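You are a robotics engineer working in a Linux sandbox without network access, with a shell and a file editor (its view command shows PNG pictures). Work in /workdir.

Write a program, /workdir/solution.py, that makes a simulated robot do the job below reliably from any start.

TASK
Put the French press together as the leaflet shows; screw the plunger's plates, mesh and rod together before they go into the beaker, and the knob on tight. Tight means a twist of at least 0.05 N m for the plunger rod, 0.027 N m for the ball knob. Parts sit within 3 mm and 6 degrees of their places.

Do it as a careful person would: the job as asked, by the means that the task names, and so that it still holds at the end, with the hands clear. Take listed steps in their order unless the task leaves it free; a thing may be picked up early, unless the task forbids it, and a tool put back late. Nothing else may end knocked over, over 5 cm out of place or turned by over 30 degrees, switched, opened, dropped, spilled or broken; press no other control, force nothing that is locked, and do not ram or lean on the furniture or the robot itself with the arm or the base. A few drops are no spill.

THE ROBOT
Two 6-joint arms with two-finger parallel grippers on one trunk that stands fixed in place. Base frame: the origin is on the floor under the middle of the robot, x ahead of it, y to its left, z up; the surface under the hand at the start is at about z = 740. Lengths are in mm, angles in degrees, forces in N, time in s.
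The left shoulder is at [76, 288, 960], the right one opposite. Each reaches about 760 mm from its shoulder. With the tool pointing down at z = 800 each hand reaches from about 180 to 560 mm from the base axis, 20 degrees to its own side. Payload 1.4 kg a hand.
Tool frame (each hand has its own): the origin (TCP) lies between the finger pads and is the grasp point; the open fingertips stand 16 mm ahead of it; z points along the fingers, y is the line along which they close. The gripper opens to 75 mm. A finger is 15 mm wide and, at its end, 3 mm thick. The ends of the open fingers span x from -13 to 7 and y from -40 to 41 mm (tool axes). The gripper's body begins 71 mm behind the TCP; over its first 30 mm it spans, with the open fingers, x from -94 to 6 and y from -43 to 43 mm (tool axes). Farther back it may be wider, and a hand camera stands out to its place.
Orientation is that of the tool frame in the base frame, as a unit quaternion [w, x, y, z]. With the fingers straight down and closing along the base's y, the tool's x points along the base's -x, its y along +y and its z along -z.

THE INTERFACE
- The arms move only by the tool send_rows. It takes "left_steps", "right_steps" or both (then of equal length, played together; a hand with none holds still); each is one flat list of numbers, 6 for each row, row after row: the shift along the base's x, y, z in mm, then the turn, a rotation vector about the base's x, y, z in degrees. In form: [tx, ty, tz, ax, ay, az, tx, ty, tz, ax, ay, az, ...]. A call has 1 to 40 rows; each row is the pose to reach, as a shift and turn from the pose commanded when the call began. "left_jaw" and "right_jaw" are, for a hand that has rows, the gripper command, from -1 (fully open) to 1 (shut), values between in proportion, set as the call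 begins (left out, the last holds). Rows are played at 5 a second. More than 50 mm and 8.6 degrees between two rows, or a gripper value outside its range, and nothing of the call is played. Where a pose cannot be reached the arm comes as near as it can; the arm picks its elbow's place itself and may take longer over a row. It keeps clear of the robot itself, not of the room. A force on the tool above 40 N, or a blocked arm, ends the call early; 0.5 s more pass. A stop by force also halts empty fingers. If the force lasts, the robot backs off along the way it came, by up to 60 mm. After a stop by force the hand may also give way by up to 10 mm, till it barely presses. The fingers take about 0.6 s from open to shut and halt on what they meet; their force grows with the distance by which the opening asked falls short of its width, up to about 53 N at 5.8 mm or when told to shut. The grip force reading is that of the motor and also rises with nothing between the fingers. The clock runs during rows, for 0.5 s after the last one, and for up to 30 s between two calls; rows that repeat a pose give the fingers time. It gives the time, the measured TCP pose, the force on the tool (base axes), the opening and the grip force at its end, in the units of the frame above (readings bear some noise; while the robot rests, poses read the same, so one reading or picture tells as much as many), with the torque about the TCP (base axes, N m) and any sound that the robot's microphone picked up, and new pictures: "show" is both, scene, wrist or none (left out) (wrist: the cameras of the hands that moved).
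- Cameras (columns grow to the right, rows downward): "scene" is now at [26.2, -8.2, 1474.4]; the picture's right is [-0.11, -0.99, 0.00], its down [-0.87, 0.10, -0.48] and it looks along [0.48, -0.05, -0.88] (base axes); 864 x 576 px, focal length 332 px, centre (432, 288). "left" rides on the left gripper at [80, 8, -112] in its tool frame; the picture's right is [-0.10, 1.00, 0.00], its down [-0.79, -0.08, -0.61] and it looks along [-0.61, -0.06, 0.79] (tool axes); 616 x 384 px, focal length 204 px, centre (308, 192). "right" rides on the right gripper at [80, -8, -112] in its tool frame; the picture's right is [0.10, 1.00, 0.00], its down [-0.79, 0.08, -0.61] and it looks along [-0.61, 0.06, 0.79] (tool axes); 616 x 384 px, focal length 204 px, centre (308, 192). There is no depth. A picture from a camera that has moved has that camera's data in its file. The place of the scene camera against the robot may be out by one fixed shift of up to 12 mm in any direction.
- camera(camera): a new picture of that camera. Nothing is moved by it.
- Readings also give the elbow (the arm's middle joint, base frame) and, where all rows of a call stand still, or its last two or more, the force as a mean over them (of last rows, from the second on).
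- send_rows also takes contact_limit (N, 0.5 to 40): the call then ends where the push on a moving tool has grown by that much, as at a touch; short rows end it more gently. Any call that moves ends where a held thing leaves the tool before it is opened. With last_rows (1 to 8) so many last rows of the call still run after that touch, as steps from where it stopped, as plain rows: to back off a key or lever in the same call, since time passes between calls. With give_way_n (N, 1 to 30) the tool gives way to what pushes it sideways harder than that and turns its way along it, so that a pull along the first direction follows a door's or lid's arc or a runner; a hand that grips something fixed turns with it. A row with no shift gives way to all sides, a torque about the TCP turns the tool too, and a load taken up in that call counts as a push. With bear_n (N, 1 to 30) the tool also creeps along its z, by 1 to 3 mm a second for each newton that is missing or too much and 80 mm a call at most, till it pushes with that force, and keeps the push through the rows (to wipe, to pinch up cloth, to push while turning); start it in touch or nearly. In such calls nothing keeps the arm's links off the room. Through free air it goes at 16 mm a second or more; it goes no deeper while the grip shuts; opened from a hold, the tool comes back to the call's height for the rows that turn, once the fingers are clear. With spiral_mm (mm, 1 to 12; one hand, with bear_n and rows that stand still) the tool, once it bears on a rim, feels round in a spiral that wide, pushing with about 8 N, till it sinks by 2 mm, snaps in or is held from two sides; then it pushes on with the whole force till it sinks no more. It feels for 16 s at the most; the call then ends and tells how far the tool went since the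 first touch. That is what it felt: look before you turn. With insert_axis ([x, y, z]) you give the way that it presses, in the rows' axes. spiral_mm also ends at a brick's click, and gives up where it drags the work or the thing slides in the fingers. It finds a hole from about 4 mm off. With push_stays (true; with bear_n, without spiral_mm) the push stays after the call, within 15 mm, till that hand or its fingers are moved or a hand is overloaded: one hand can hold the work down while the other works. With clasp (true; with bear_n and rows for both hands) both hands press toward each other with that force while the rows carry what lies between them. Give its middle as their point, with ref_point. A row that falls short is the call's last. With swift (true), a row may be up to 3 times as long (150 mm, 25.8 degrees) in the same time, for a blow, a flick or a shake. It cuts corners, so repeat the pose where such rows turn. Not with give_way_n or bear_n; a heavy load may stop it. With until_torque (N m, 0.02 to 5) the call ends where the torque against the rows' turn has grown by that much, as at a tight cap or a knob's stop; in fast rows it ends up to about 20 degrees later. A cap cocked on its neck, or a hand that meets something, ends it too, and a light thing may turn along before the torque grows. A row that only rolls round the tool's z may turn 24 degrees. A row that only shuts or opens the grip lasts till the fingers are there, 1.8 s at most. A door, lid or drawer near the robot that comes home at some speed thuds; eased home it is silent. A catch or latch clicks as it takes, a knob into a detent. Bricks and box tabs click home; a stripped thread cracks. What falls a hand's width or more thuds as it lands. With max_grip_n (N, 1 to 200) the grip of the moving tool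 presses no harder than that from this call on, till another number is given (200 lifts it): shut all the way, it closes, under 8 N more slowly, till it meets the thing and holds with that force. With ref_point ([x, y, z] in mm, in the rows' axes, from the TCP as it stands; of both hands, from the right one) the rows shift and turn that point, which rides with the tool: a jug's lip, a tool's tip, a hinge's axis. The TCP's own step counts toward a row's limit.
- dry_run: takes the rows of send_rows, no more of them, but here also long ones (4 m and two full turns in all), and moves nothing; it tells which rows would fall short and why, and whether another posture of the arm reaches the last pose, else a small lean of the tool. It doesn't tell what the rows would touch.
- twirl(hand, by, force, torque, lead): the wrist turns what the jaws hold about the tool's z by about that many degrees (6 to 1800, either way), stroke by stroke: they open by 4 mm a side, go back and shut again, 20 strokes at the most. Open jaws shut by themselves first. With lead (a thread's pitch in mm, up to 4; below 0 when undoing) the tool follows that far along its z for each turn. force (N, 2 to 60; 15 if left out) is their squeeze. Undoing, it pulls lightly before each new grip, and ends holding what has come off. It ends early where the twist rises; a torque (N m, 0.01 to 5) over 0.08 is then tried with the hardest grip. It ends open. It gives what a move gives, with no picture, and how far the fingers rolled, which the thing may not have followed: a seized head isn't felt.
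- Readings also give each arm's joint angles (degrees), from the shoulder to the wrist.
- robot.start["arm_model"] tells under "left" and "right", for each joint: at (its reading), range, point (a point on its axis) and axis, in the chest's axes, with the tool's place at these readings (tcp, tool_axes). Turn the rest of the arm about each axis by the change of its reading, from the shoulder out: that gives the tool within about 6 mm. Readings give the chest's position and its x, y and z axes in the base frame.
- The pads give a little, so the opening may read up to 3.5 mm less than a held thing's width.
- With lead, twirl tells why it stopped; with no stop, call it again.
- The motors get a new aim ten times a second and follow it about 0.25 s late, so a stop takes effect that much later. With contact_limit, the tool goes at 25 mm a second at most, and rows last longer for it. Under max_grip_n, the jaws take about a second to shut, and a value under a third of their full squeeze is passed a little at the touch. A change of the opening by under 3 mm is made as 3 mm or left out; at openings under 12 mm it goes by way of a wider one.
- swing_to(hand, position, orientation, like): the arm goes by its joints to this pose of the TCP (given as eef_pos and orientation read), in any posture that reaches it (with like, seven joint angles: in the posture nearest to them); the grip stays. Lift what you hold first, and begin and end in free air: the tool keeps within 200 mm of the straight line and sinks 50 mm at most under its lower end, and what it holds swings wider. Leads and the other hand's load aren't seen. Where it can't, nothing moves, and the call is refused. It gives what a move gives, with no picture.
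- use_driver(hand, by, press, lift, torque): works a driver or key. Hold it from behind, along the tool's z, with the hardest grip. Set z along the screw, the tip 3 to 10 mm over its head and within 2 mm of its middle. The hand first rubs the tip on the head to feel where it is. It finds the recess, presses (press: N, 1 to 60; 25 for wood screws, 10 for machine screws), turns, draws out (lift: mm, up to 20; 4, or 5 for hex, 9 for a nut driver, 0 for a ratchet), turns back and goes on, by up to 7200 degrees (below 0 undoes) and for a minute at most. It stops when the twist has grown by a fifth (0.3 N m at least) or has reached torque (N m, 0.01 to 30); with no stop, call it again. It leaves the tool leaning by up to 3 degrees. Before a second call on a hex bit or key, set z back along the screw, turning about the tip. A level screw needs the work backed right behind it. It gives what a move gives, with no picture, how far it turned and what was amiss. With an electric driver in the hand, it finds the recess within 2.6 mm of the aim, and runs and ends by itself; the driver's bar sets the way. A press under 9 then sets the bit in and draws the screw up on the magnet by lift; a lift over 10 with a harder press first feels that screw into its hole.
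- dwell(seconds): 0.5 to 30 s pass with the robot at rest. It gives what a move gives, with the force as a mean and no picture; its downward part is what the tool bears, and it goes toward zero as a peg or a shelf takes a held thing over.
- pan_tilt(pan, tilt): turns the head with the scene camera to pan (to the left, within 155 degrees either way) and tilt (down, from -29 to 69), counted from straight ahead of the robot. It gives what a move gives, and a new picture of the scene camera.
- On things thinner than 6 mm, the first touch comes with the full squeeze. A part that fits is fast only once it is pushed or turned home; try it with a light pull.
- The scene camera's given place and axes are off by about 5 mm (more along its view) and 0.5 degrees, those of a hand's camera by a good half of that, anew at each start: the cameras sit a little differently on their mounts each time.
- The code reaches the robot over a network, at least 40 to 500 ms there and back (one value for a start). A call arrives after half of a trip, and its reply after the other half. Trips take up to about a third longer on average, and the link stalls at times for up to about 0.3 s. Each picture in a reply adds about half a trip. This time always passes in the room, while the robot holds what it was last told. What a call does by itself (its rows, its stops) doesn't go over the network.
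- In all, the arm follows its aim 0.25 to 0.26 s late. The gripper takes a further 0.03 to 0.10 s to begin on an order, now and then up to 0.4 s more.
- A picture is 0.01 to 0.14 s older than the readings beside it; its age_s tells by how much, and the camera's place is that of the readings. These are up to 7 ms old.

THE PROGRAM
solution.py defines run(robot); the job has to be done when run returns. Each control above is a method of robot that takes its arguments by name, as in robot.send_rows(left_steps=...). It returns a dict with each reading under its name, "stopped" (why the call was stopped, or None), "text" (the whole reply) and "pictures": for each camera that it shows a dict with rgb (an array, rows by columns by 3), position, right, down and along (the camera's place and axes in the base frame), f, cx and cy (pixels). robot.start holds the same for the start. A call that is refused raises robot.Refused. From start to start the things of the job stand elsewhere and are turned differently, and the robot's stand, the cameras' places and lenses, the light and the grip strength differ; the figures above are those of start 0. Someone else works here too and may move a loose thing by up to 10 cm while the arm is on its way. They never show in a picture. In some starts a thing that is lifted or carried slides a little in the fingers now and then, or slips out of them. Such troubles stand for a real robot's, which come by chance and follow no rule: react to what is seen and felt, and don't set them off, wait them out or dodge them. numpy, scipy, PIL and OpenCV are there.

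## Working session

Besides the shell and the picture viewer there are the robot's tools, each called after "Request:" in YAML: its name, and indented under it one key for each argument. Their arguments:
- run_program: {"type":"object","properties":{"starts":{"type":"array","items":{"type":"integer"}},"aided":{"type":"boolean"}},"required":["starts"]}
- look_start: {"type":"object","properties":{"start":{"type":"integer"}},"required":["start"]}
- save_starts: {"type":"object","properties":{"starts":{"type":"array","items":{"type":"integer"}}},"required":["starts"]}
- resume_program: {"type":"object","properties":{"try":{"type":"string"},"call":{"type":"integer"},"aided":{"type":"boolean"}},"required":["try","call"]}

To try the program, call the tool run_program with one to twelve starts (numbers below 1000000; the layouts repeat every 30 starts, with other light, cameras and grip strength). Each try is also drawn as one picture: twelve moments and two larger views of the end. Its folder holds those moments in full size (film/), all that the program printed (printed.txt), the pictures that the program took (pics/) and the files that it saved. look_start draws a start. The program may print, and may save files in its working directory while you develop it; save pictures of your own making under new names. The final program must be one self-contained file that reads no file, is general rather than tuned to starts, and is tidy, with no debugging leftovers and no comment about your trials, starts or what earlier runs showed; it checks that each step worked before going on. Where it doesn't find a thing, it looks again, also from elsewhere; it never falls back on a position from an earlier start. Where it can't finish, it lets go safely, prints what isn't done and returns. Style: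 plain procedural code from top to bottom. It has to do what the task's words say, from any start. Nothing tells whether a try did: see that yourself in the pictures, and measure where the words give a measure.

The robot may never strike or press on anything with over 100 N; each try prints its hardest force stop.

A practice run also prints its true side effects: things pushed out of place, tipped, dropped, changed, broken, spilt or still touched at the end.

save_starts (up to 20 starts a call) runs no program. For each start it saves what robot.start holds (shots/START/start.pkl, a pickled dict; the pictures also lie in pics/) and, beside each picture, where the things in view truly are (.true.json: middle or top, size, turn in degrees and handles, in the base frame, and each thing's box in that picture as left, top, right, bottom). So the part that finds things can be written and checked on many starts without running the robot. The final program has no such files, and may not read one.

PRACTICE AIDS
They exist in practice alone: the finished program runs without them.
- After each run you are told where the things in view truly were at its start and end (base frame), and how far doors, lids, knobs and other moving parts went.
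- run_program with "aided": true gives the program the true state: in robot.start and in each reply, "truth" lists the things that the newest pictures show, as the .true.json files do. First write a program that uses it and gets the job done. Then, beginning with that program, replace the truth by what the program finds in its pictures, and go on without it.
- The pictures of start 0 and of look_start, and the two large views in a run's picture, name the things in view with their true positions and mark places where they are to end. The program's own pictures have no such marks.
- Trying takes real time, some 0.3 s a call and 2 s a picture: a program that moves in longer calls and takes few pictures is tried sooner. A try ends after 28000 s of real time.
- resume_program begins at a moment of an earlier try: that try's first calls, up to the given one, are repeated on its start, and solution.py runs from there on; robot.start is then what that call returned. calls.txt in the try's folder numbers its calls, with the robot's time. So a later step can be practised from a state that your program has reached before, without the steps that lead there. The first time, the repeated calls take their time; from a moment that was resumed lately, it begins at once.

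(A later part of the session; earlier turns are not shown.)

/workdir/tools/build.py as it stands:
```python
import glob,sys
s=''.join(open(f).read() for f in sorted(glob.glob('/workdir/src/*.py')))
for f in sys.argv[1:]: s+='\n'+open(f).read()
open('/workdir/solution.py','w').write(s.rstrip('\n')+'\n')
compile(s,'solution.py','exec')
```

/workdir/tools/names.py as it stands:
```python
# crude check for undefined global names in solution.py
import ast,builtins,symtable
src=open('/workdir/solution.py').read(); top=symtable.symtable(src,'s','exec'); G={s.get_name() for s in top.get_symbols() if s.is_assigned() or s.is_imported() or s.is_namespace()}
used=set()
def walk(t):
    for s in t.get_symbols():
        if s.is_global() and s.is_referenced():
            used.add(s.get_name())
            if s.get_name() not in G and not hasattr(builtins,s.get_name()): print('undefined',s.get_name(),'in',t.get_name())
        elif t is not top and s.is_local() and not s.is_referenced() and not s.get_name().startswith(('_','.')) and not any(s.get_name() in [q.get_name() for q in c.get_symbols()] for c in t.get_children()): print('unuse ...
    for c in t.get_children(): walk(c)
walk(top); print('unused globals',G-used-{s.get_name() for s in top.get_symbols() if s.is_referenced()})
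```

```bash
cd /workdir; cat src/70_skills.py
```

```text
# ---------------------------------------------------------------- taking, aiming and setting down

def planned_hold(part, pitch, side=1):
    """The pose that a part will have in a hand that takes it with this pitch."""
    axes = tool_axes(0, pitch)
    return inverse(pose([0, side * part["aside"], part["grip"]] - axes @ [-7 if part["aside"] else -2, 0, part["depth"]], axes))


def holding(in_hand, yaw, place):
    """The pose of a tool that faces yaw and holds its load upright, with the foot at place."""
    up = in_hand[:3, 2]
    forward = unit(np.cross([0, 1, 0], up))
    axes = rotation(UP * yaw) @ np.array([forward, np.cross(up, forward), up])
    return pose(place - axes @ in_hand[:3, 3], axes)


def best_stance(arm, holds, place, rise, opening, things):
    """Of these holds, the first that reaches from place up by rise, and a yaw at which the hand has room."""
    options = []
    for twist in (0, 15, -15, 30, -30, 45, -45, 60, -60, 80, -80):
        yaw = bearing(arm, place) + twist
        for hold in holds:
            tool = holding(hold, yaw, place)
            if reaches(arm, shifted(tool, UP * rise)) and reaches(arm, tool):
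                gap = room(np.vstack([hand_posts(arm, tool, opening - shut) for shut in (0, 15, 30)]), things)
                if gap > 14:
                    return hold, yaw
                options.append((gap - abs(twist) / 30, hold, yaw))
                break
    if not options or max(option[0] for option in options) < -4:
        raise Mishap(f"the {arm['side']} hand can't get at {np.round(place)}")
    return max(options, key=lambda option: option[0])[1:]


def holds_for(arm, part, highest, side=1):
    """The ways to hold a part, by rising pitch, in which the hand can bring its foot to the place highest."""
    holds = [planned_hold(part, pitch, side) for pitch in range(0, 52, 3)]
    while holds and not reaches(arm, holding(holds[0], bearing(arm, highest), highest)):
        holds.pop(0)
    return holds


def come_down_on(job, arm, part, holds, opening):
    """Bring the open fingers round a part, looking on the way. Tells whether it was where it had been seen."""
    rims = [dict(shape=TRAY, pose=tray) for tray in job["trays"] if not at_home(part, spot(part, 0), 8)]
    hold, yaw = best_stance(arm, holds, spot(part, 0), 60, opening, apart_from(job, part) + rims)
    above = holding(hold, yaw, spot(part, 60))
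    if not see_standing(travel(arm, above, apart_from(job), opening=opening, rest=2, look=True), part, 16):
        return False
    if not see_standing(move(arm, holding(hold, yaw, spot(part, 34 if part["grip"] > 50 else 18)), rest=2, look=True), part, 4):
        return False
    goal = holding(hold, yaw, spot(part, 0))
    shift_hand(arm, goal[:3, 3] - tool_pose(arm)[:3, 3], step=8)
    steer(arm, np.zeros(3), goal[:3, 3], 1.0)
    return see_standing(look_now(arm), part, 3)


def check_load(arm, view, *others):
    """Make sure that the load, which hangs free, is still in the hand, and see how it lies there."""
    load = arm["load"]
    if not grips(arm, load["width"]):
        raise Mishap(f"the {load['name']} has slipped out of the fingers")
    see_slide(view, load, *others)
    see_held(view, load, *others)


def take(job, arm, part, highest, side=1):
    """Grip and lift a part so that its foot can be brought to the place highest, unless the hand has it already."""
    opening = min(75, part["width"] + 32)
    for _ in range(4):
        if arm["load"] is part:
            return
        if come_down_on(job, arm, part, holds_for(arm, part, highest, side), opening):
            view = set_fingers(arm, 0, max_grip_n=part["squeeze"], look=True)
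            if grips(arm, part["width"]):
                arm["load"], arm["way_back"] = part, []
                see_gripped(view, part)
                shift_hand(arm, UP * 14, step=4)
                check_load(arm, shift_hand(arm, UP * (11 + part["slack"]), step=10, look=True))
                return
            set_fingers(arm, opening)
        raise_hand(arm, 25)
        look_for(job, arm, part, spot(part, 0), 115)
    raise Mishap(f"the {part['name']} can't be gripped")


def bring(job, arm, tip, guide, mouth, seat):
    """Carry the load to above the part guide, turned so that the hand has room down to where it will sit. Gives that yaw."""
    load = arm["load"]
    for _ in range(3):
        yaw = best_stance(arm, [load["in_hand"]], spot(guide, seat), mouth - tip - seat + 10, 75, apart_from(job, load, guide))[1]
        ahead = within_reach(arm, holding(load["in_hand"], yaw, spot(guide, mouth - tip + 15 + load["slack"]) + 30 * level(yaw)))
        view = travel(arm, ahead, apart_from(job), rest=2, look=True)
        check_load(arm, view)
        if see_standing(view, guide, 16, load):
            job["errand"] = dict(arm=arm, part=load, guide=guide, seat=seat, outlook=ahead)
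            arm["way_back"] = [holding(load["in_hand"], yaw, spot(guide, mouth - tip + 11))]
            move(arm, within_reach(arm, shifted(arm["way_back"][0], UP * load["slack"])), *arm["way_back"], step=10)
            return yaw
        look_for(job, arm, guide, spot(guide, 0), 115)
    raise Mishap(f"the {guide['name']} isn't where it was seen")


def align(arm, tip, guide, target):
    """Bring the point at height tip of the load to target, given from the foot of the standing part guide."""
    load = arm["load"]
    for _ in range(5):
        view = look_now(arm)
        check_load(arm, view, guide)
        see_standing(view, guide, 3, load)
        goal = spot(guide, 0) + target
        if lean(load["pose"][:3, 2]) > 1.2:
            move(arm, turned(aim_pose(arm), righting(load["pose"][:3, 2]), spot(load, tip)))
        elif length((goal - spot(load, tip)) * [1, 1, 0.3]) < 0.9:
            return
        steer(arm, carry(load["in_hand"], UP * tip), goal, 0.6)


def feel_down(arm, tip, guide, target, step, push):
    """Lower the load's point at height tip toward target. Gives the height that it gets to; both count from guide's foot."""
    return target[2] + lower(arm, carry(arm["load"]["in_hand"], UP * tip), spot(guide, 0) + target, step, push)


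def thread_on(arm, tip, guide, mouth, least, most, yaw, push):
    """Lower the load's point at height tip through the mouth of guide, by least to most. Tells how deep it went.

    Where it catches, it is tried at the likeliest place beside that is left."""
    load, line = arm["load"], np.arange(-4.8, 4.9, 0.3)
    ahead, left = (cells.ravel() for cells in np.meshgrid(line, line))
    places = np.outer(ahead, level(yaw)) + np.outer(left, level(yaw + 90))
    chance, height, drift = np.exp(-0.5 * (ahead / 2) ** 2 - 0.5 * (left / 1.4) ** 2), mouth + 5, np.zeros(3)
    for _ in range(16):
        beside = places[chance.argmax()] - drift
        align(arm, tip, guide, beside + UP * height)
        depth = mouth - feel_down(arm, tip, guide, beside + UP * (mouth - most), 2.5, push)
        if depth > least and grips(arm, load["width"]):
            return depth
        view = look_now(arm)
        plain = see_held(view, load, guide)
        see_standing(view, guide, 3, load)
        met = (spot(load, tip) - spot(guide, 0)) * [1, 1, 0]
        chance *= 1 - 0.6 * np.exp(-(np.linalg.norm(places - met, axis=1) / 1.6) ** 4)
        drift += 0.4 * (np.clip(met - beside, -2.5, 2.5) - drift)
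        if depth < -3 and plain:  # it has slid along the line of sight
            sight = carry(load["in_hand"], UP * tip) - (arm["mount"] @ arm["given_mount"])[:3, 3]
            hold_at(load, shifted(load["in_hand"], sight * min(-depth - 1, 5) / abs(sight @ load["in_hand"][:3, 2])))
        height = mouth + 5 - max(depth, 0)
        shift_hand(arm, UP * (push + 4), step=5)
    raise Mishap(f"the {load['name']} doesn't go onto the {guide['name']}")


def set_home(arm, tip, guide, seat, step):
    """Lower the load till it, or the fingertips, rest with its point at height tip about seat above the foot of guide."""
    for beside in [0 * UP] + [1.5 * level(angle) for angle in (0, 180, 90, 270, 45, 225, 135, 315)]:
        if feel_down(arm, tip, guide, beside + UP * (seat + 12), step, 6) < seat + 14:
            if feel_down(arm, tip, guide, beside + UP * (seat - 8), 3, 5.5) < seat + 9:
                return
        shift_hand(arm, UP * 10, step=5)
    raise Mishap(f"the {arm['load']['name']} doesn't go home")


def let_go(arm, rise):
    """Take the push off, open the fingers and rise. Gives a view from there."""
    shift_hand(arm, UP * max(0.0, -sag(arm) - 2))
    set_fingers(arm, min(75, arm["load"]["width"] + 16))
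    arm["load"] = None
    return raise_hand(arm, rise, rest=2, look=True)


def put_down(job, arm, place):
    """Stand the load on the table. Tells whether it is seen there."""
    load = arm["load"]
    place = place + UP * foot_height(load)
    yaw = best_stance(arm, [load["in_hand"]], place, 30, load["width"] + 16, apart_from(job, load))[1]
    check_load(arm, travel(arm, holding(load["in_hand"], yaw, place + UP * (18 + load["slack"])), apart_from(job), look=True))
    move(arm, holding(load["in_hand"], yaw, place + UP * 12), step=8)
    lower(arm, load["in_hand"][:3, 3], place - UP * 10, 3, 4)
    put_at(load, pose(place, rotation(UP * heading((tool_pose(arm) @ load["in_hand"])[:2, 0]))))
    return see_standing(let_go(arm, 55), load, 12)


def join(load, guide, seat):
    """Note that the load now sits on guide, with its foot seat above that part's foot."""
    put_at(load, pose(spot(guide, seat), rotation(UP * heading(load["pose"][:2, 0]))))
    stack = guide["stack"] + load["stack"]
    for part in stack:
        part["stack"] = stack


def sits(view, part, guide, seat, margin=0.0):
    """Whether a view shows a part upright on guide, with its foot seat above that part's foot, and more plainly than what it is to cover."""
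    put_at(part, pose(spot(guide, seat), rotation(UP * heading(part["pose"][:2, 0]))))
    bare = locate(view, guide["shape"], guide["pose"], 5, STANDING)[1] if guide["name"] in ("bottom plate", "spring plate", "collar") else 0
    return locate(view, part["shape"], part["pose"], 5, STANDING, covering(part, guide))[1] > max(bare, part["plain"] + margin)


def leave_on(arm, guide, seat, rise):
    """Let go of the load, and make sure that it sits on guide."""
    load = arm["load"]
    view = let_go(arm, rise)
    if not sits(view, load, guide, seat):
        raise Mishap(f"the {load['name']} doesn't sit on the {guide['name']}")
    join(load, guide, seat)
    see_standing(view, load, 5)


def leave_in(arm, guide, seat, rise):
    """Let go of the load, which has been felt to rest inside guide, and make sure that this has stayed in its place."""
    load = arm["load"]
    view = let_go(arm, rise)
    if not see_standing(view, guide, 16) or load["shape"] is BEAKER and not sits(view, load, guide, seat, 0.11):
        raise Mishap(f"the {load['name']} doesn't stand in the {guide['name']}")
    join(load, guide, seat)


# ---------------------------------------------------------------- screwing

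def stand_on_thread(job, arm, guide, mouth, play):
    """Stand the load on a thread, into which it sinks by play, and leave the open fingers round it.

    The thread's tip, mouth above the foot of guide, is first felt twice with the flat beside the load's hole."""
    load = arm["load"]
    yaw = bring(job, arm, 0, guide, mouth, mouth - play - 6)
    felt = []
    for side in (90, -90, 0, 180):
        if len(felt) < 2:
            beside = 5.2 * level(yaw + side)
            align(arm, 0, guide, beside + UP * (mouth + 7))
            height = feel_down(arm, 0, guide, beside + UP * (mouth - 7), 2, 3)
            felt += [height] * int(height > mouth - 4)
            move(arm, *arm["way_back"], step=5)
    if not felt or thread_on(arm, 0, guide, min(np.mean(felt), min(felt) + 0.7), 0.55 * play, play + 5, yaw, 3.5) > play + 3.5:
        raise Mishap(f"the {load['name']} doesn't meet its thread")
    join(load, guide, mouth - play)
    let_go(arm, 0)


def wrist_sweep(arm, part):
    """A hold on a standing part, and the yaws between which the hand can turn it."""
    for half in (100, 90, 80, 65, 50):
        yaws = bearing(arm, spot(part, 0)) + np.linspace(half, -half, 9)
        for pitch in range(0, 22, 3):
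            hold = planned_hold(part, pitch)
            if all(reaches(arm, holding(hold, yaw, spot(part, 0)), 4) for yaw in yaws[[4, 0, 8, 2, 6]]):
                return hold, yaws
    raise Mishap(f"the {arm['side']} hand can't turn the {part['name']} there")


def get_round(job, arm, part):
    """Bring the open fingers round a part that is to be screwed, unless they are there."""
    for _ in range(4):
        if length(tool_pose(arm)[:3, 3] - spot(part, part["grip"])) < 20:
            return
        if not come_down_on(job, arm, part, holds_for(arm, part, spot(part, 60)), part["width"] + 30):
            raise_hand(arm, 25)
            look_for(job, arm, part, spot(part, 0), 115)
    raise Mishap(f"the fingers don't get round the {part['name']}")


def wind_to(arm, part, hold, yaw, **options):
    """Turn the open fingers round a part till the hand faces yaw."""
    now = heading(np.cross(aim_pose(arm)[:3, 1], UP))
    return move(arm, *[holding(hold, angle, spot(part, 0)) for angle in np.linspace(now, yaw, int(abs(yaw - now) / 25) + 2)[1:]], **options)


def grip_at(arm, part, guide, hold, yaw, width, squeeze):
    """Wind the open fingers to yaw, centre them on a part that stands on guide, and shut them."""
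    if not see_standing(wind_to(arm, part, hold, yaw, rest=2, look=True), guide, 16):
        raise Mishap(f"the {guide['name']} isn't seen under the hand")
    steer(arm, hold[:3, 3], spot(part, 0), 1.0)
    set_fingers(arm, 0, max_grip_n=squeeze)
    if not grips(arm, width):
        raise Mishap(f"the fingers missed the {part['name']}")


def run_down(arm, part, guide, seat, turns, squeeze, push):
    """With the open fingers round a part, spin it clockwise, stroke by stroke, down a thread of 1 mm pitch toward seat.

    The hand aims push mm too low, so that friction keeps the other half of the thread from turning along."""
    hold, yaws = wrist_sweep(arm, part)
    while part["turns"] < turns:
        grip_at(arm, part, guide, hold, yaws[0], part["width"], squeeze)
        sunk = carry(tool_pose(arm), hold[:3, 3])[2] - spot(part, 0)[2] + min(sag(arm), 0)
        move(arm, *[holding(hold, yaw, spot(part, sunk - push)) for yaw in yaws])
        send(arm, [arm["aim"]] * 2, opening=part["width"] + 30)
        part["turns"] += (yaws[0] - yaws[-1]) / 360
        part["pose"][2, 3] = max(part["pose"][2, 3] - (yaws[0] - yaws[-1]) / 360, spot(guide, seat)[2])


def tighten(arm, part, guide, hold, yaw, width, force, torque):
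    """Turn a part a short way while pressing it down, so that friction holds what it is screwed to.

    Tells whether the twist reached torque, or was so great that the holes of guide turned along."""
    grip_at(arm, part, guide, hold, yaw, width, 200)
    path, spin = [arm["aim"]], heading(guide["pose"][:2, 0])
    for angle in range(2, 29, 2):
        path.append(solve(arm, turned(aim_pose(arm), -UP * angle, tool_pose(arm)[:3, 3]), path[-1])[0])
    send(arm, [pressing(arm, path[0], force * min(k / 7, 1)) for k in range(1, 10)])
    send(arm, [pressing(arm, joints, force) for joints in path], until_torque=torque)
    tight = arm["tight"]
    if not tight:
        send(arm, [pressing(arm, path[-1], force * k / 5) for k in range(4, -1, -1)])
    set_fingers(arm, width + 30)
    holes = guide["shape"]["holes"][0]
    if not tight and holes and see_standing(wind_to(arm, part, hold, yaw, rest=2, look=True), guide, 8):
        tight = abs(wrapped(heading(guide["pose"][:2, 0]) - spin, 360 / holes)) > 8
    return tight
```

```bash
cd /workdir; cat src/80_job.py; cat tools/hooks.py; cat tools/T; cat tools/L
```

```text
# ---------------------------------------------------------------- the job

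def new_job(robot):
    parts = [new_part("frame", FRAME, 0.28, 89, 5, 5.5, 200, aside=32.4), new_part("beaker", BEAKER, 0.25, 104, 4, 60, 25, slack=20),
             new_part("bottom plate", PLATE, 0.52, 5, 10, 50, 30), new_part("mesh", MESH, 0.48, 1, 6.5, 51.5, 30, perch=12),
             new_part("spring plate", SPRING, 0.46, 3, 6, 52, 30, perch=12), new_part("rod", ROD_IN_SOCKET, 0.39, 125, 0, 6, 200, slack=30),
             new_part("collar", COLLAR, 0.28, 21, 10.5, 59.5, 25), new_part("lid", LID, 0.44, 12, 10.5, 59.5, 25),
             new_part("knob", KNOB, 0.38, 12.3, 6, 27.3, 200)]
    return dict(parts=parts, robot=robot, left=new_arm(robot, "left"), right=new_arm(robot, "right"), **{part["name"]: part for part in parts})


def survey(job):
    """Calibrate both arms and find the trays and all parts."""
    park(job["left"])
    park(job["right"])
    for pan, tilt in [(0, 55), (12, 48), (-12, 62), (0, 40)]:
        scene = job["scene"] = scene_view(job["robot"], pan, tilt)
        job["trays"] = [find_tray(scene, blue) for blue in (0, 1)]
        if all(tray is not None for tray in job["trays"]):
            break
    else:
        raise Mishap("the two trays are not to be seen")
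    for side, names in [("left", ["bottom plate", "spring plate", "rod", "mesh"]), ("right", ["lid", "collar", "knob", "beaker"])]:
        arm = job[side]
        job["trays"], views = calibrate(arm, job["trays"])
        centre = job["trays"][side == "left"][:3, 3]
        for name in names:
            if not find(job, job[name], views[:4], centre, 100):
                look_for(job, arm, job[name], centre, 130)
        if side == "left":
            park(arm)
    look_for(job, job["right"], job["frame"], (job["trays"][0] + job["trays"][1])[:3, 3] / 2, 140)
    job["place"] = work_place(job, job["frame"], [job["left"], job["right"]])
    for arm in (job["right"], job["left"]):
        for radius in (455, 300):
            touch_table(arm, free_places(job, 35, 30, 255), radius, job["place"], apart_from(job))
        fit_arm(arm, job["trays"])
        if arm is job["right"]:
            park(arm)


def free_places(job, from_edge, from_trays, from_robot):
    """The places on the table that keep these distances from its edge, from the trays and from the robot."""
    places, colours, seen = table_map(job["scene"], TABLE)
    _, labels = cv2.connectedComponents((~seen | (colours.mean(2) < 0.5)).astype(np.uint8))
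    floor = np.isin(labels, labels[0][labels[0] > 0])
    free = 2 * cv2.distanceTransform(np.pad(~floor, 1).astype(np.uint8), cv2.DIST_L2, 5)[1:-1, 1:-1] > from_edge
    for tray in job["trays"]:
        free &= np.linalg.norm(np.maximum(np.abs(carry(inverse(tray), places)[..., :2]) - 100, 0), axis=2) > from_trays
    return places[free & (places[..., 0] > from_robot)]


def work_place(job, part, arms):
    """The free place on the table for a part that is nearest to the shoulders of these arms."""
    places = free_places(job, 80, 58, 300)
    distances = np.max([np.linalg.norm((places - arm["shoulder"])[:, :2], axis=1) - 17 * arm["sign"] for arm in arms], axis=0)
    for other in apart_from(job, part):
        gaps = np.linalg.norm((places - spot(other, 0))[:, :2], axis=1) - other["shape"]["radius"]
        distances += 20 * np.maximum(95 - gaps, 0)
    return places[distances.argmin()]


def fetch_frame(job):
    """Stand the frame where both hands can work above it."""
    frame, place = job["frame"], job["place"]
    arm, other = sorted((job["left"], job["right"]), key=lambda arm: (arm["load"] is None, length(spot(frame, 0) - arm["shoulder"])))
    if arm["load"] is None and length((place - spot(frame, 0))[:2]) < 25:
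        return
    clear_away(other)
    side = 1 if frame["pose"][:3, 0] @ level(bearing(arm, spot(frame, 0)) + 90) < 0 else -1
    take(job, arm, frame, place + UP * 40, side)
    if not put_down(job, arm, place):
        look_for(job, arm, frame, place, 60)


def seat_beaker(job):
    arm, beaker, frame = job["right"], job["beaker"], job["frame"]
    clear_away(job["left"])
    take(job, arm, beaker, spot(frame, 115))
    yaw = bring(job, arm, 0, frame, 98, 10)
    thread_on(arm, 0, frame, 98, 5, 10, yaw, 5.5)
    set_home(arm, 0, frame, 10, 12)
    leave_in(arm, frame, 10, 50)


def stack_disc(job, disc, guide, mouth, seat):
    """Put the mesh or the spring plate on the bottom plate's stud, which ends mouth above the foot of guide."""
    arm = job["left"]
    clear_away(job["right"])
    take(job, arm, disc, spot(guide, mouth + 25))
    yaw = bring(job, arm, 0, guide, mouth, seat)
    thread_on(arm, 0, guide, mouth, 5.5, 9.5, yaw, 3)
    leave_on(arm, guide, seat, 50)


def stack_mesh(job):
    stack_disc(job, job["mesh"], job["bottom plate"], 30, 10)


def stack_spring_plate(job):
    stack_disc(job, job["spring plate"], job["mesh"], 20, 2)


def set_rod(job):
    take(job, job["left"], job["rod"], spot(job["spring plate"], 60))
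    stand_on_thread(job, job["left"], job["spring plate"], 18, 6)


def screw_rod(job):
    """Run the rod down, then tighten it by its nut, with the hand leaning so that the shaft passes the palm."""
    arm, rod, spring = job["left"], job["rod"], job["spring plate"]
    by_nut = planned_hold(dict(rod, grip=25), -48)
    get_round(job, arm, rod)
    for turns in (6.4, 7.3, 8.4, 10):
        run_down(arm, rod, spring, 6, turns, 200, 3)
        by_shaft, yaws = wrist_sweep(arm, rod)
        yaw = bearing(arm, spot(rod, 0)) + 112
        wind_to(arm, rod, by_shaft, yaws[0], opening=44)
        see_standing(move(arm, holding(by_nut, yaw, spot(rod, 100)), look=True), spring, 16)
        see_standing(move(arm, holding(by_nut, yaw, spot(rod, 25)), step=10, look=True), spring, 8)
        tight = all([tighten(arm, rod, spring, by_nut, yaw, 14, force, torque) for force, torque in [(15, 0.09), (18, 0.12), (18, 0.13)]])
        move(arm, holding(by_nut, yaw, spot(rod, 100)), holding(by_shaft, yaws[0], spot(rod, 0)), step=12)
        if tight:
            wind_to(arm, rod, by_shaft, yaws[4])
            see_standing(raise_hand(arm, 55, look=True), spring, 16)
            rod.update(shape=PLUNGER, pose=spring["pose"] @ pose(UP * 6), grip=115)
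            return
    raise Mishap("the rod doesn't get tight")


def sink_plunger(job):
    arm, rod, frame = job["left"], job["rod"], job["frame"]
    take(job, arm, rod, spot(frame, 195))
    yaw = bring(job, arm, -18, frame, 135, 31)
    thread_on(arm, -18, frame, 135, 17, 24, yaw, 4.5)
    set_home(arm, -18, frame, 13, 10)
    leave_in(arm, frame, 31, 62)


def seat_collar(job):
    arm, collar, frame = job["right"], job["collar"], job["frame"]
    clear_away(job["left"])
    take(job, arm, collar, spot(frame, 200))
    yaw = bring(job, arm, 0, frame, 186, 118.5)
    move(arm, holding(collar["in_hand"], yaw, spot(frame, 145)), step=10)
    thread_on(arm, 0, frame, 135, 5, 10, yaw, 5.5)
    set_home(arm, 0, frame, 118.5, 4)
    leave_on(arm, frame, 118.5, 72)


def seat_lid(job):
    arm, lid, collar = job["right"], job["lid"], job["collar"]
    take(job, arm, lid, spot(collar, 82))
    yaw = bring(job, arm, 0, collar, 67.5, 18)
    thread_on(arm, 0, collar, 67.5, 6, 12, yaw, 4)
    set_home(arm, 0, collar, 18, 8)
    leave_on(arm, collar, 18, 62)


def set_knob(job):
    take(job, job["right"], job["knob"], spot(job["lid"], 64))
    stand_on_thread(job, job["right"], job["lid"], 49.5, 3.5)


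def screw_knob(job):
    arm, knob, lid = job["right"], job["knob"], job["lid"]
    get_round(job, arm, knob)
    for turns in (6.9, 8, 9, 10):
        run_down(arm, knob, lid, 40, turns, 15, 5)
        hold, yaws = wrist_sweep(arm, knob)
        tight = [tighten(arm, knob, lid, hold, yaws[4] + 14, knob["width"], force, torque) for force, torque in [(15, 0.09), (20, 0.1), (20, 0.04)]]
        if tight[-1]:
            view = raise_hand(arm, 35, look=True)
            if see_standing(view, lid, 8) and sits(view, knob, lid, 40):
                return
            raise Mishap("the knob doesn't sit on the rod")
    raise Mishap("the knob doesn't get tight")

# ================= DEV HOOKS =================
import pickle as _pk, time as _time, traceback as _tb, base64 as _b64, zlib as _zl, sys as _sys
np.set_printoptions(precision=1,suppress=True,linewidth=220)
_LOG=open('log.txt','w'); _D=dict(T={},views=[],calls=0,t=0,last={},snap={}); _JOB={}
_NAMES={'frame':'copper frame','beaker':'glass beaker','mesh':'mesh disc','rod':'plunger rod','collar':'strainer collar','lid':'copper lid','knob':'ball knob'}
_SHAPES={'frame':FRAME,'beaker':BEAKER,'bottom plate':PLATE,'mesh':MESH,'spring plate':SPRING,'rod':ROD,'sock':ROD_IN_SOCKET,'plunger':PLUNGER,'collar':COLLAR,'lid':LID,'knob':KNOB}
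def log(*a): print(f"[{_D['calls']} {_D['t']:.0f}]",*[np.round(x,2) if isinstance(x,(float,np.floating)) else x for x in a],file=_LOG,flush=True)
class _P(_pk.Pickler):
    def persistent_id(s,o):
        if isinstance(o,_Wrap): return 'robot'
        if isinstance(o,dict):
            for n,sh in _SHAPES.items():
                if o is sh: return n
            if 'field' in o: return 'view'
def _snap():
    import io
    if _JOB:
        b=io.BytesIO(); _P(b).dump((_JOB['job'],_D['T'])); _D['snap'][_D['calls']]=_zl.compress(b.getvalue())
def restore(robot):
    import io
    class U(_pk.Unpickler):
        def persistent_load(s,i): return robot if i=='robot' else _SHAPES.get(i)
    job,T=U(io.BytesIO(_zl.decompress(_b64.b64decode(STATE)))).load(); _D['T']={**T,**_D['T']}; _JOB['job']=job; _D['calls']=STATE_CALL
    return job
class _Wrap:
    def __init__(s,r): s._r=r; s.start=r.start; s.Refused=r.Refused; s._t(r.start)
    def _t(s,r):
        for t in r.get('truth') or []: _D['T'][t['name']]=t
        if 't' in r: _D['t']=r['t']; _D['last']=r
    def __getattr__(s,n):
        def f(**k):
            _snap(); r=getattr(s._r,n)(**k); _D['calls']+=1; s._t(r)
            ex=[l for l in r['text'].split('\n') if not l.startswith(('t:','left_','right_','chest','head pan','taken'))and 'joints allow' not in l]
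            if ex or r.get('stopped'): log('   >>',n,r.get('stopped'),ex)
            return r
        return f
def truth(n):
    t=_D['T'].get(_NAMES.get(n,n))
    if not t: return ''
    c=np.array([*t['centre'][:2],t['foot_top_z'][0]],float)
    if n=='frame': c-=21*level(t['yaw'])
    return f"{c[0]:.0f} {c[1]:.0f} {c[2]:.0f} t{t.get('tilt')} y{t.get('yaw'):.0f}"
_hand_view=hand_view
def hand_view(arm,picture):
    v=_hand_view(arm,picture); v['id']=len(_D['views'])
    _D['views'].append(dict(picture={k:x for k,x in picture.items() if k!='rgb'},file='v%d.png'%v['id'],side=arm['side'],camera=v['camera'],tool=v['tool'],opening=v['opening'],joints=v['joints'],call=_D['calls'],T=dict(_D['T']),fits=[],open=_zl.compress(np.packbits(v['open'])),fingers={k:_zl.compress(np.packbits(m)) for k,m in v['fingers'].items()}))
    cv2.imwrite('v%d.png'%v['id'],np.asarray(picture['rgb'])[...,::-1],[cv2.IMWRITE_PNG_COMPRESSION,1])
    return v
_calibrate=calibrate
def calibrate(arm,trays):
    trays,views=_calibrate(arm,trays)
    for v in views: _D['views'][v['id']].update(camera=v['camera'],tool=v['tool'])
    log('cal',arm['side'],arm['offsets'],arm['mount'][:3,3],len(views)); return trays,views
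_run=run
def run(robot):
    t0=_time.time()
    try: _run(_Wrap(robot))
    except Exception: log(_tb.format_exc()); print(_tb.format_exc()[-200:])
    finally:
        log('real',_time.time()-t0,'cpu',_time.process_time()); _D.pop('last'); _pk.dump(_D,open('dev.pkl','wb'))
_fit=fit; _FITS=[]
def fit(*a,**k): r=_fit(*a,**k); _FITS.append(r); return r
_locate=locate
def locate(*a,**k): r=_locate(*a,**k); _FITS.append(r); return r
def _seen(fn,held):
    def f(view,part,*a,**k):
        _FITS.clear(); ok=fn(view,part,*a,**k); fr,m,n=max([f for f in _FITS if f[0] is part['pose'] or np.allclose(f[0],part['pose'])] or _FITS,key=lambda f:f[1])
        if 'id' in view: _D['views'][view['id']]['fits'].append((_NAMES.get(part['name'],part['name']),fr.copy(),held,m,n,bool(ok)))
        log('  v%s'%view.get('id'),'held' if held else 'stand',part['name'],fr[:3,3],'m',m,n,'' if ok else 'NO!',*(('in',part['in_hand'][:3,3],part['in_hand'][:2,2]*57.3,'lean',round(lean(fr[:3,2]),1),'op',view['opening']) if held else ('y',round(heading(fr[:2,0])),'dz',round(_fit(view,part['shape'],fr,[20,20,5,.05,.05,5],covering(part,*a[1:]))[0][2,3]-fr[2,3],1))),'|',truth(part['name']))
        return ok
    return f
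see_standing=_seen(see_standing,False); see_held=_seen(see_held,True)
_see_slide=see_slide
def see_slide(view,part,*a):
    b=part['in_hand']; _see_slide(view,part,*a)
    if part['in_hand'] is not b: log('  v%s SLIDE'%view.get('id'),part['name'],b[:3,3],part['in_hand'][:3,3],part['in_hand'][:2,2]*57.3)
_find=find
def find(job,part,views,*a,**k):
    _JOB['job']=job; ok=_find(job,part,views,*a,**k); log('find',part['name'],ok,[v['id'] for v in views],part['pose'][:3,3] if ok else '','|',truth(part['name'])); return ok
_send=send
def send(arm,*g,**k):
    r=_send(arm,*g,**k)
    if _D.get('verbose'): log('      mv',tool_pose(arm)[:3,3],'lag',(aim_pose(arm)-tool_pose(arm))[:3,3],'F',arm['force'],'op',arm['opening'],_D['last'][arm['side']+'_grasp_force'])
    return r
def _logged(name):
    fn=globals()[name]
    def f(*a,**k):
        try: r=fn(*a,**k)
        except Exception as e:
            if 'parts' in a[0] and len(a)==1: log('!!!',name,repr(e),_tb.format_exc().split('\n')[-7:-2] if not isinstance(e,Mishap) else '')
            raise
        if name=='best_stance': log(name,'pitch',round(lean(-r[0][:3,2])),'twist',round(r[1]-bearing(a[0],a[2])))
        elif name=='fit_arm': log(name,a[0]['offsets'],a[0]['stand'][:3,3],[t[:2,3] for t in r],[round(carry(true_chain(a[0],j)[0],FINGERTIP)[2],1) for j in a[0]['touches']])
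        elif name=='touch_table': log(name,carry(true_chain(a[0],a[0]['touches'][-1])[0],FINGERTIP))
        else: log(name.upper() if 'parts' in a[0] and len(a)==1 else name,*[x['name'] for x in a if isinstance(x,dict) and 'name' in x],'' if r is None or isinstance(r,dict) else r,rels() if name in ('grip_at','tighten','screw_rod','screw_knob') else '')
        return r
    globals()[name]=f
def rels():
    T=_D['T']; y=lambda n:T.get(n,{}).get('yaw',0)
    return f"r-b {wrapped(y('plunger rod')-y('bottom plate')):.0f} k-r {wrapped(y('ball knob')-y('plunger rod')):.0f} | {truth('rod')} | {truth('knob')}"
for _n in ['feel_down','take','best_stance','thread_on','let_go','grip_at','tighten','fit_arm','touch_table','sits','set_home','put_down','recover']+[s.__name__ for s,_ in STEPS]:
    if _n in globals(): _logged(_n)
STEPS=[(globals()[s.__name__],w) for s,w in STEPS]
#!/bin/bash
# tools/T RUN : pecks and tightening per start
for r in /workdir/runs/$1_*; do echo -n "$(basename $r | cut -c10-): "; awk '/ take /{p=substr($4,1,3); n=0} /feel_down/{n++} /thread_on/{if(n>1+(p=="kno"||(p=="rod"&&!rod)))printf "%s:%d ",p,n; if(p=="rod")rod=1; n=0} /!!!/{printf "!%s ",$4} /SLIDE/{printf "S-%s ",substr($5,1,3)} /crack/{printf "CRACK "} /thud/{printf "THUD "} /grip_at rod/{pre=$8} /the torque grew/{s=$0; sub(/.*stopped in row /,"",s); sub(/ .*/,"",s); row="r" s} / tighten rod/{if(!a++)printf "| R %s",pre; printf ">%s%s%s",$9,($7=="True"?"":"F"),row; row=""} /SCREW_ROD/{printf " "} /grip_at knob/{pre=$9} / tighten knob/{if(!b++)printf "| K %s",pre; printf ">%s%s%s",$10,($6=="True"?"":"F"),row; row=""}' $r/log.txt; echo; done
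#!/bin/bash
# tools/L run [from] [to] : compact log
sed -n "${2:-1},${3:-9999}p" /workdir/runs/$1*/log.txt | sed 's/\.0\b//g; s/  */ /g; s/\[ /[/g; s/ \]/]/g; s/, /,/g' | cut -c1-${W:-220}
```

```bash
cd /workdir; python3 tools/build.py tools/hooks.py; python3 tools/names.py | grep -v unused; wc -l solution.py
```

```text
undefined STATE in restore
undefined STATE_CALL in restore
1610 solution.py
```

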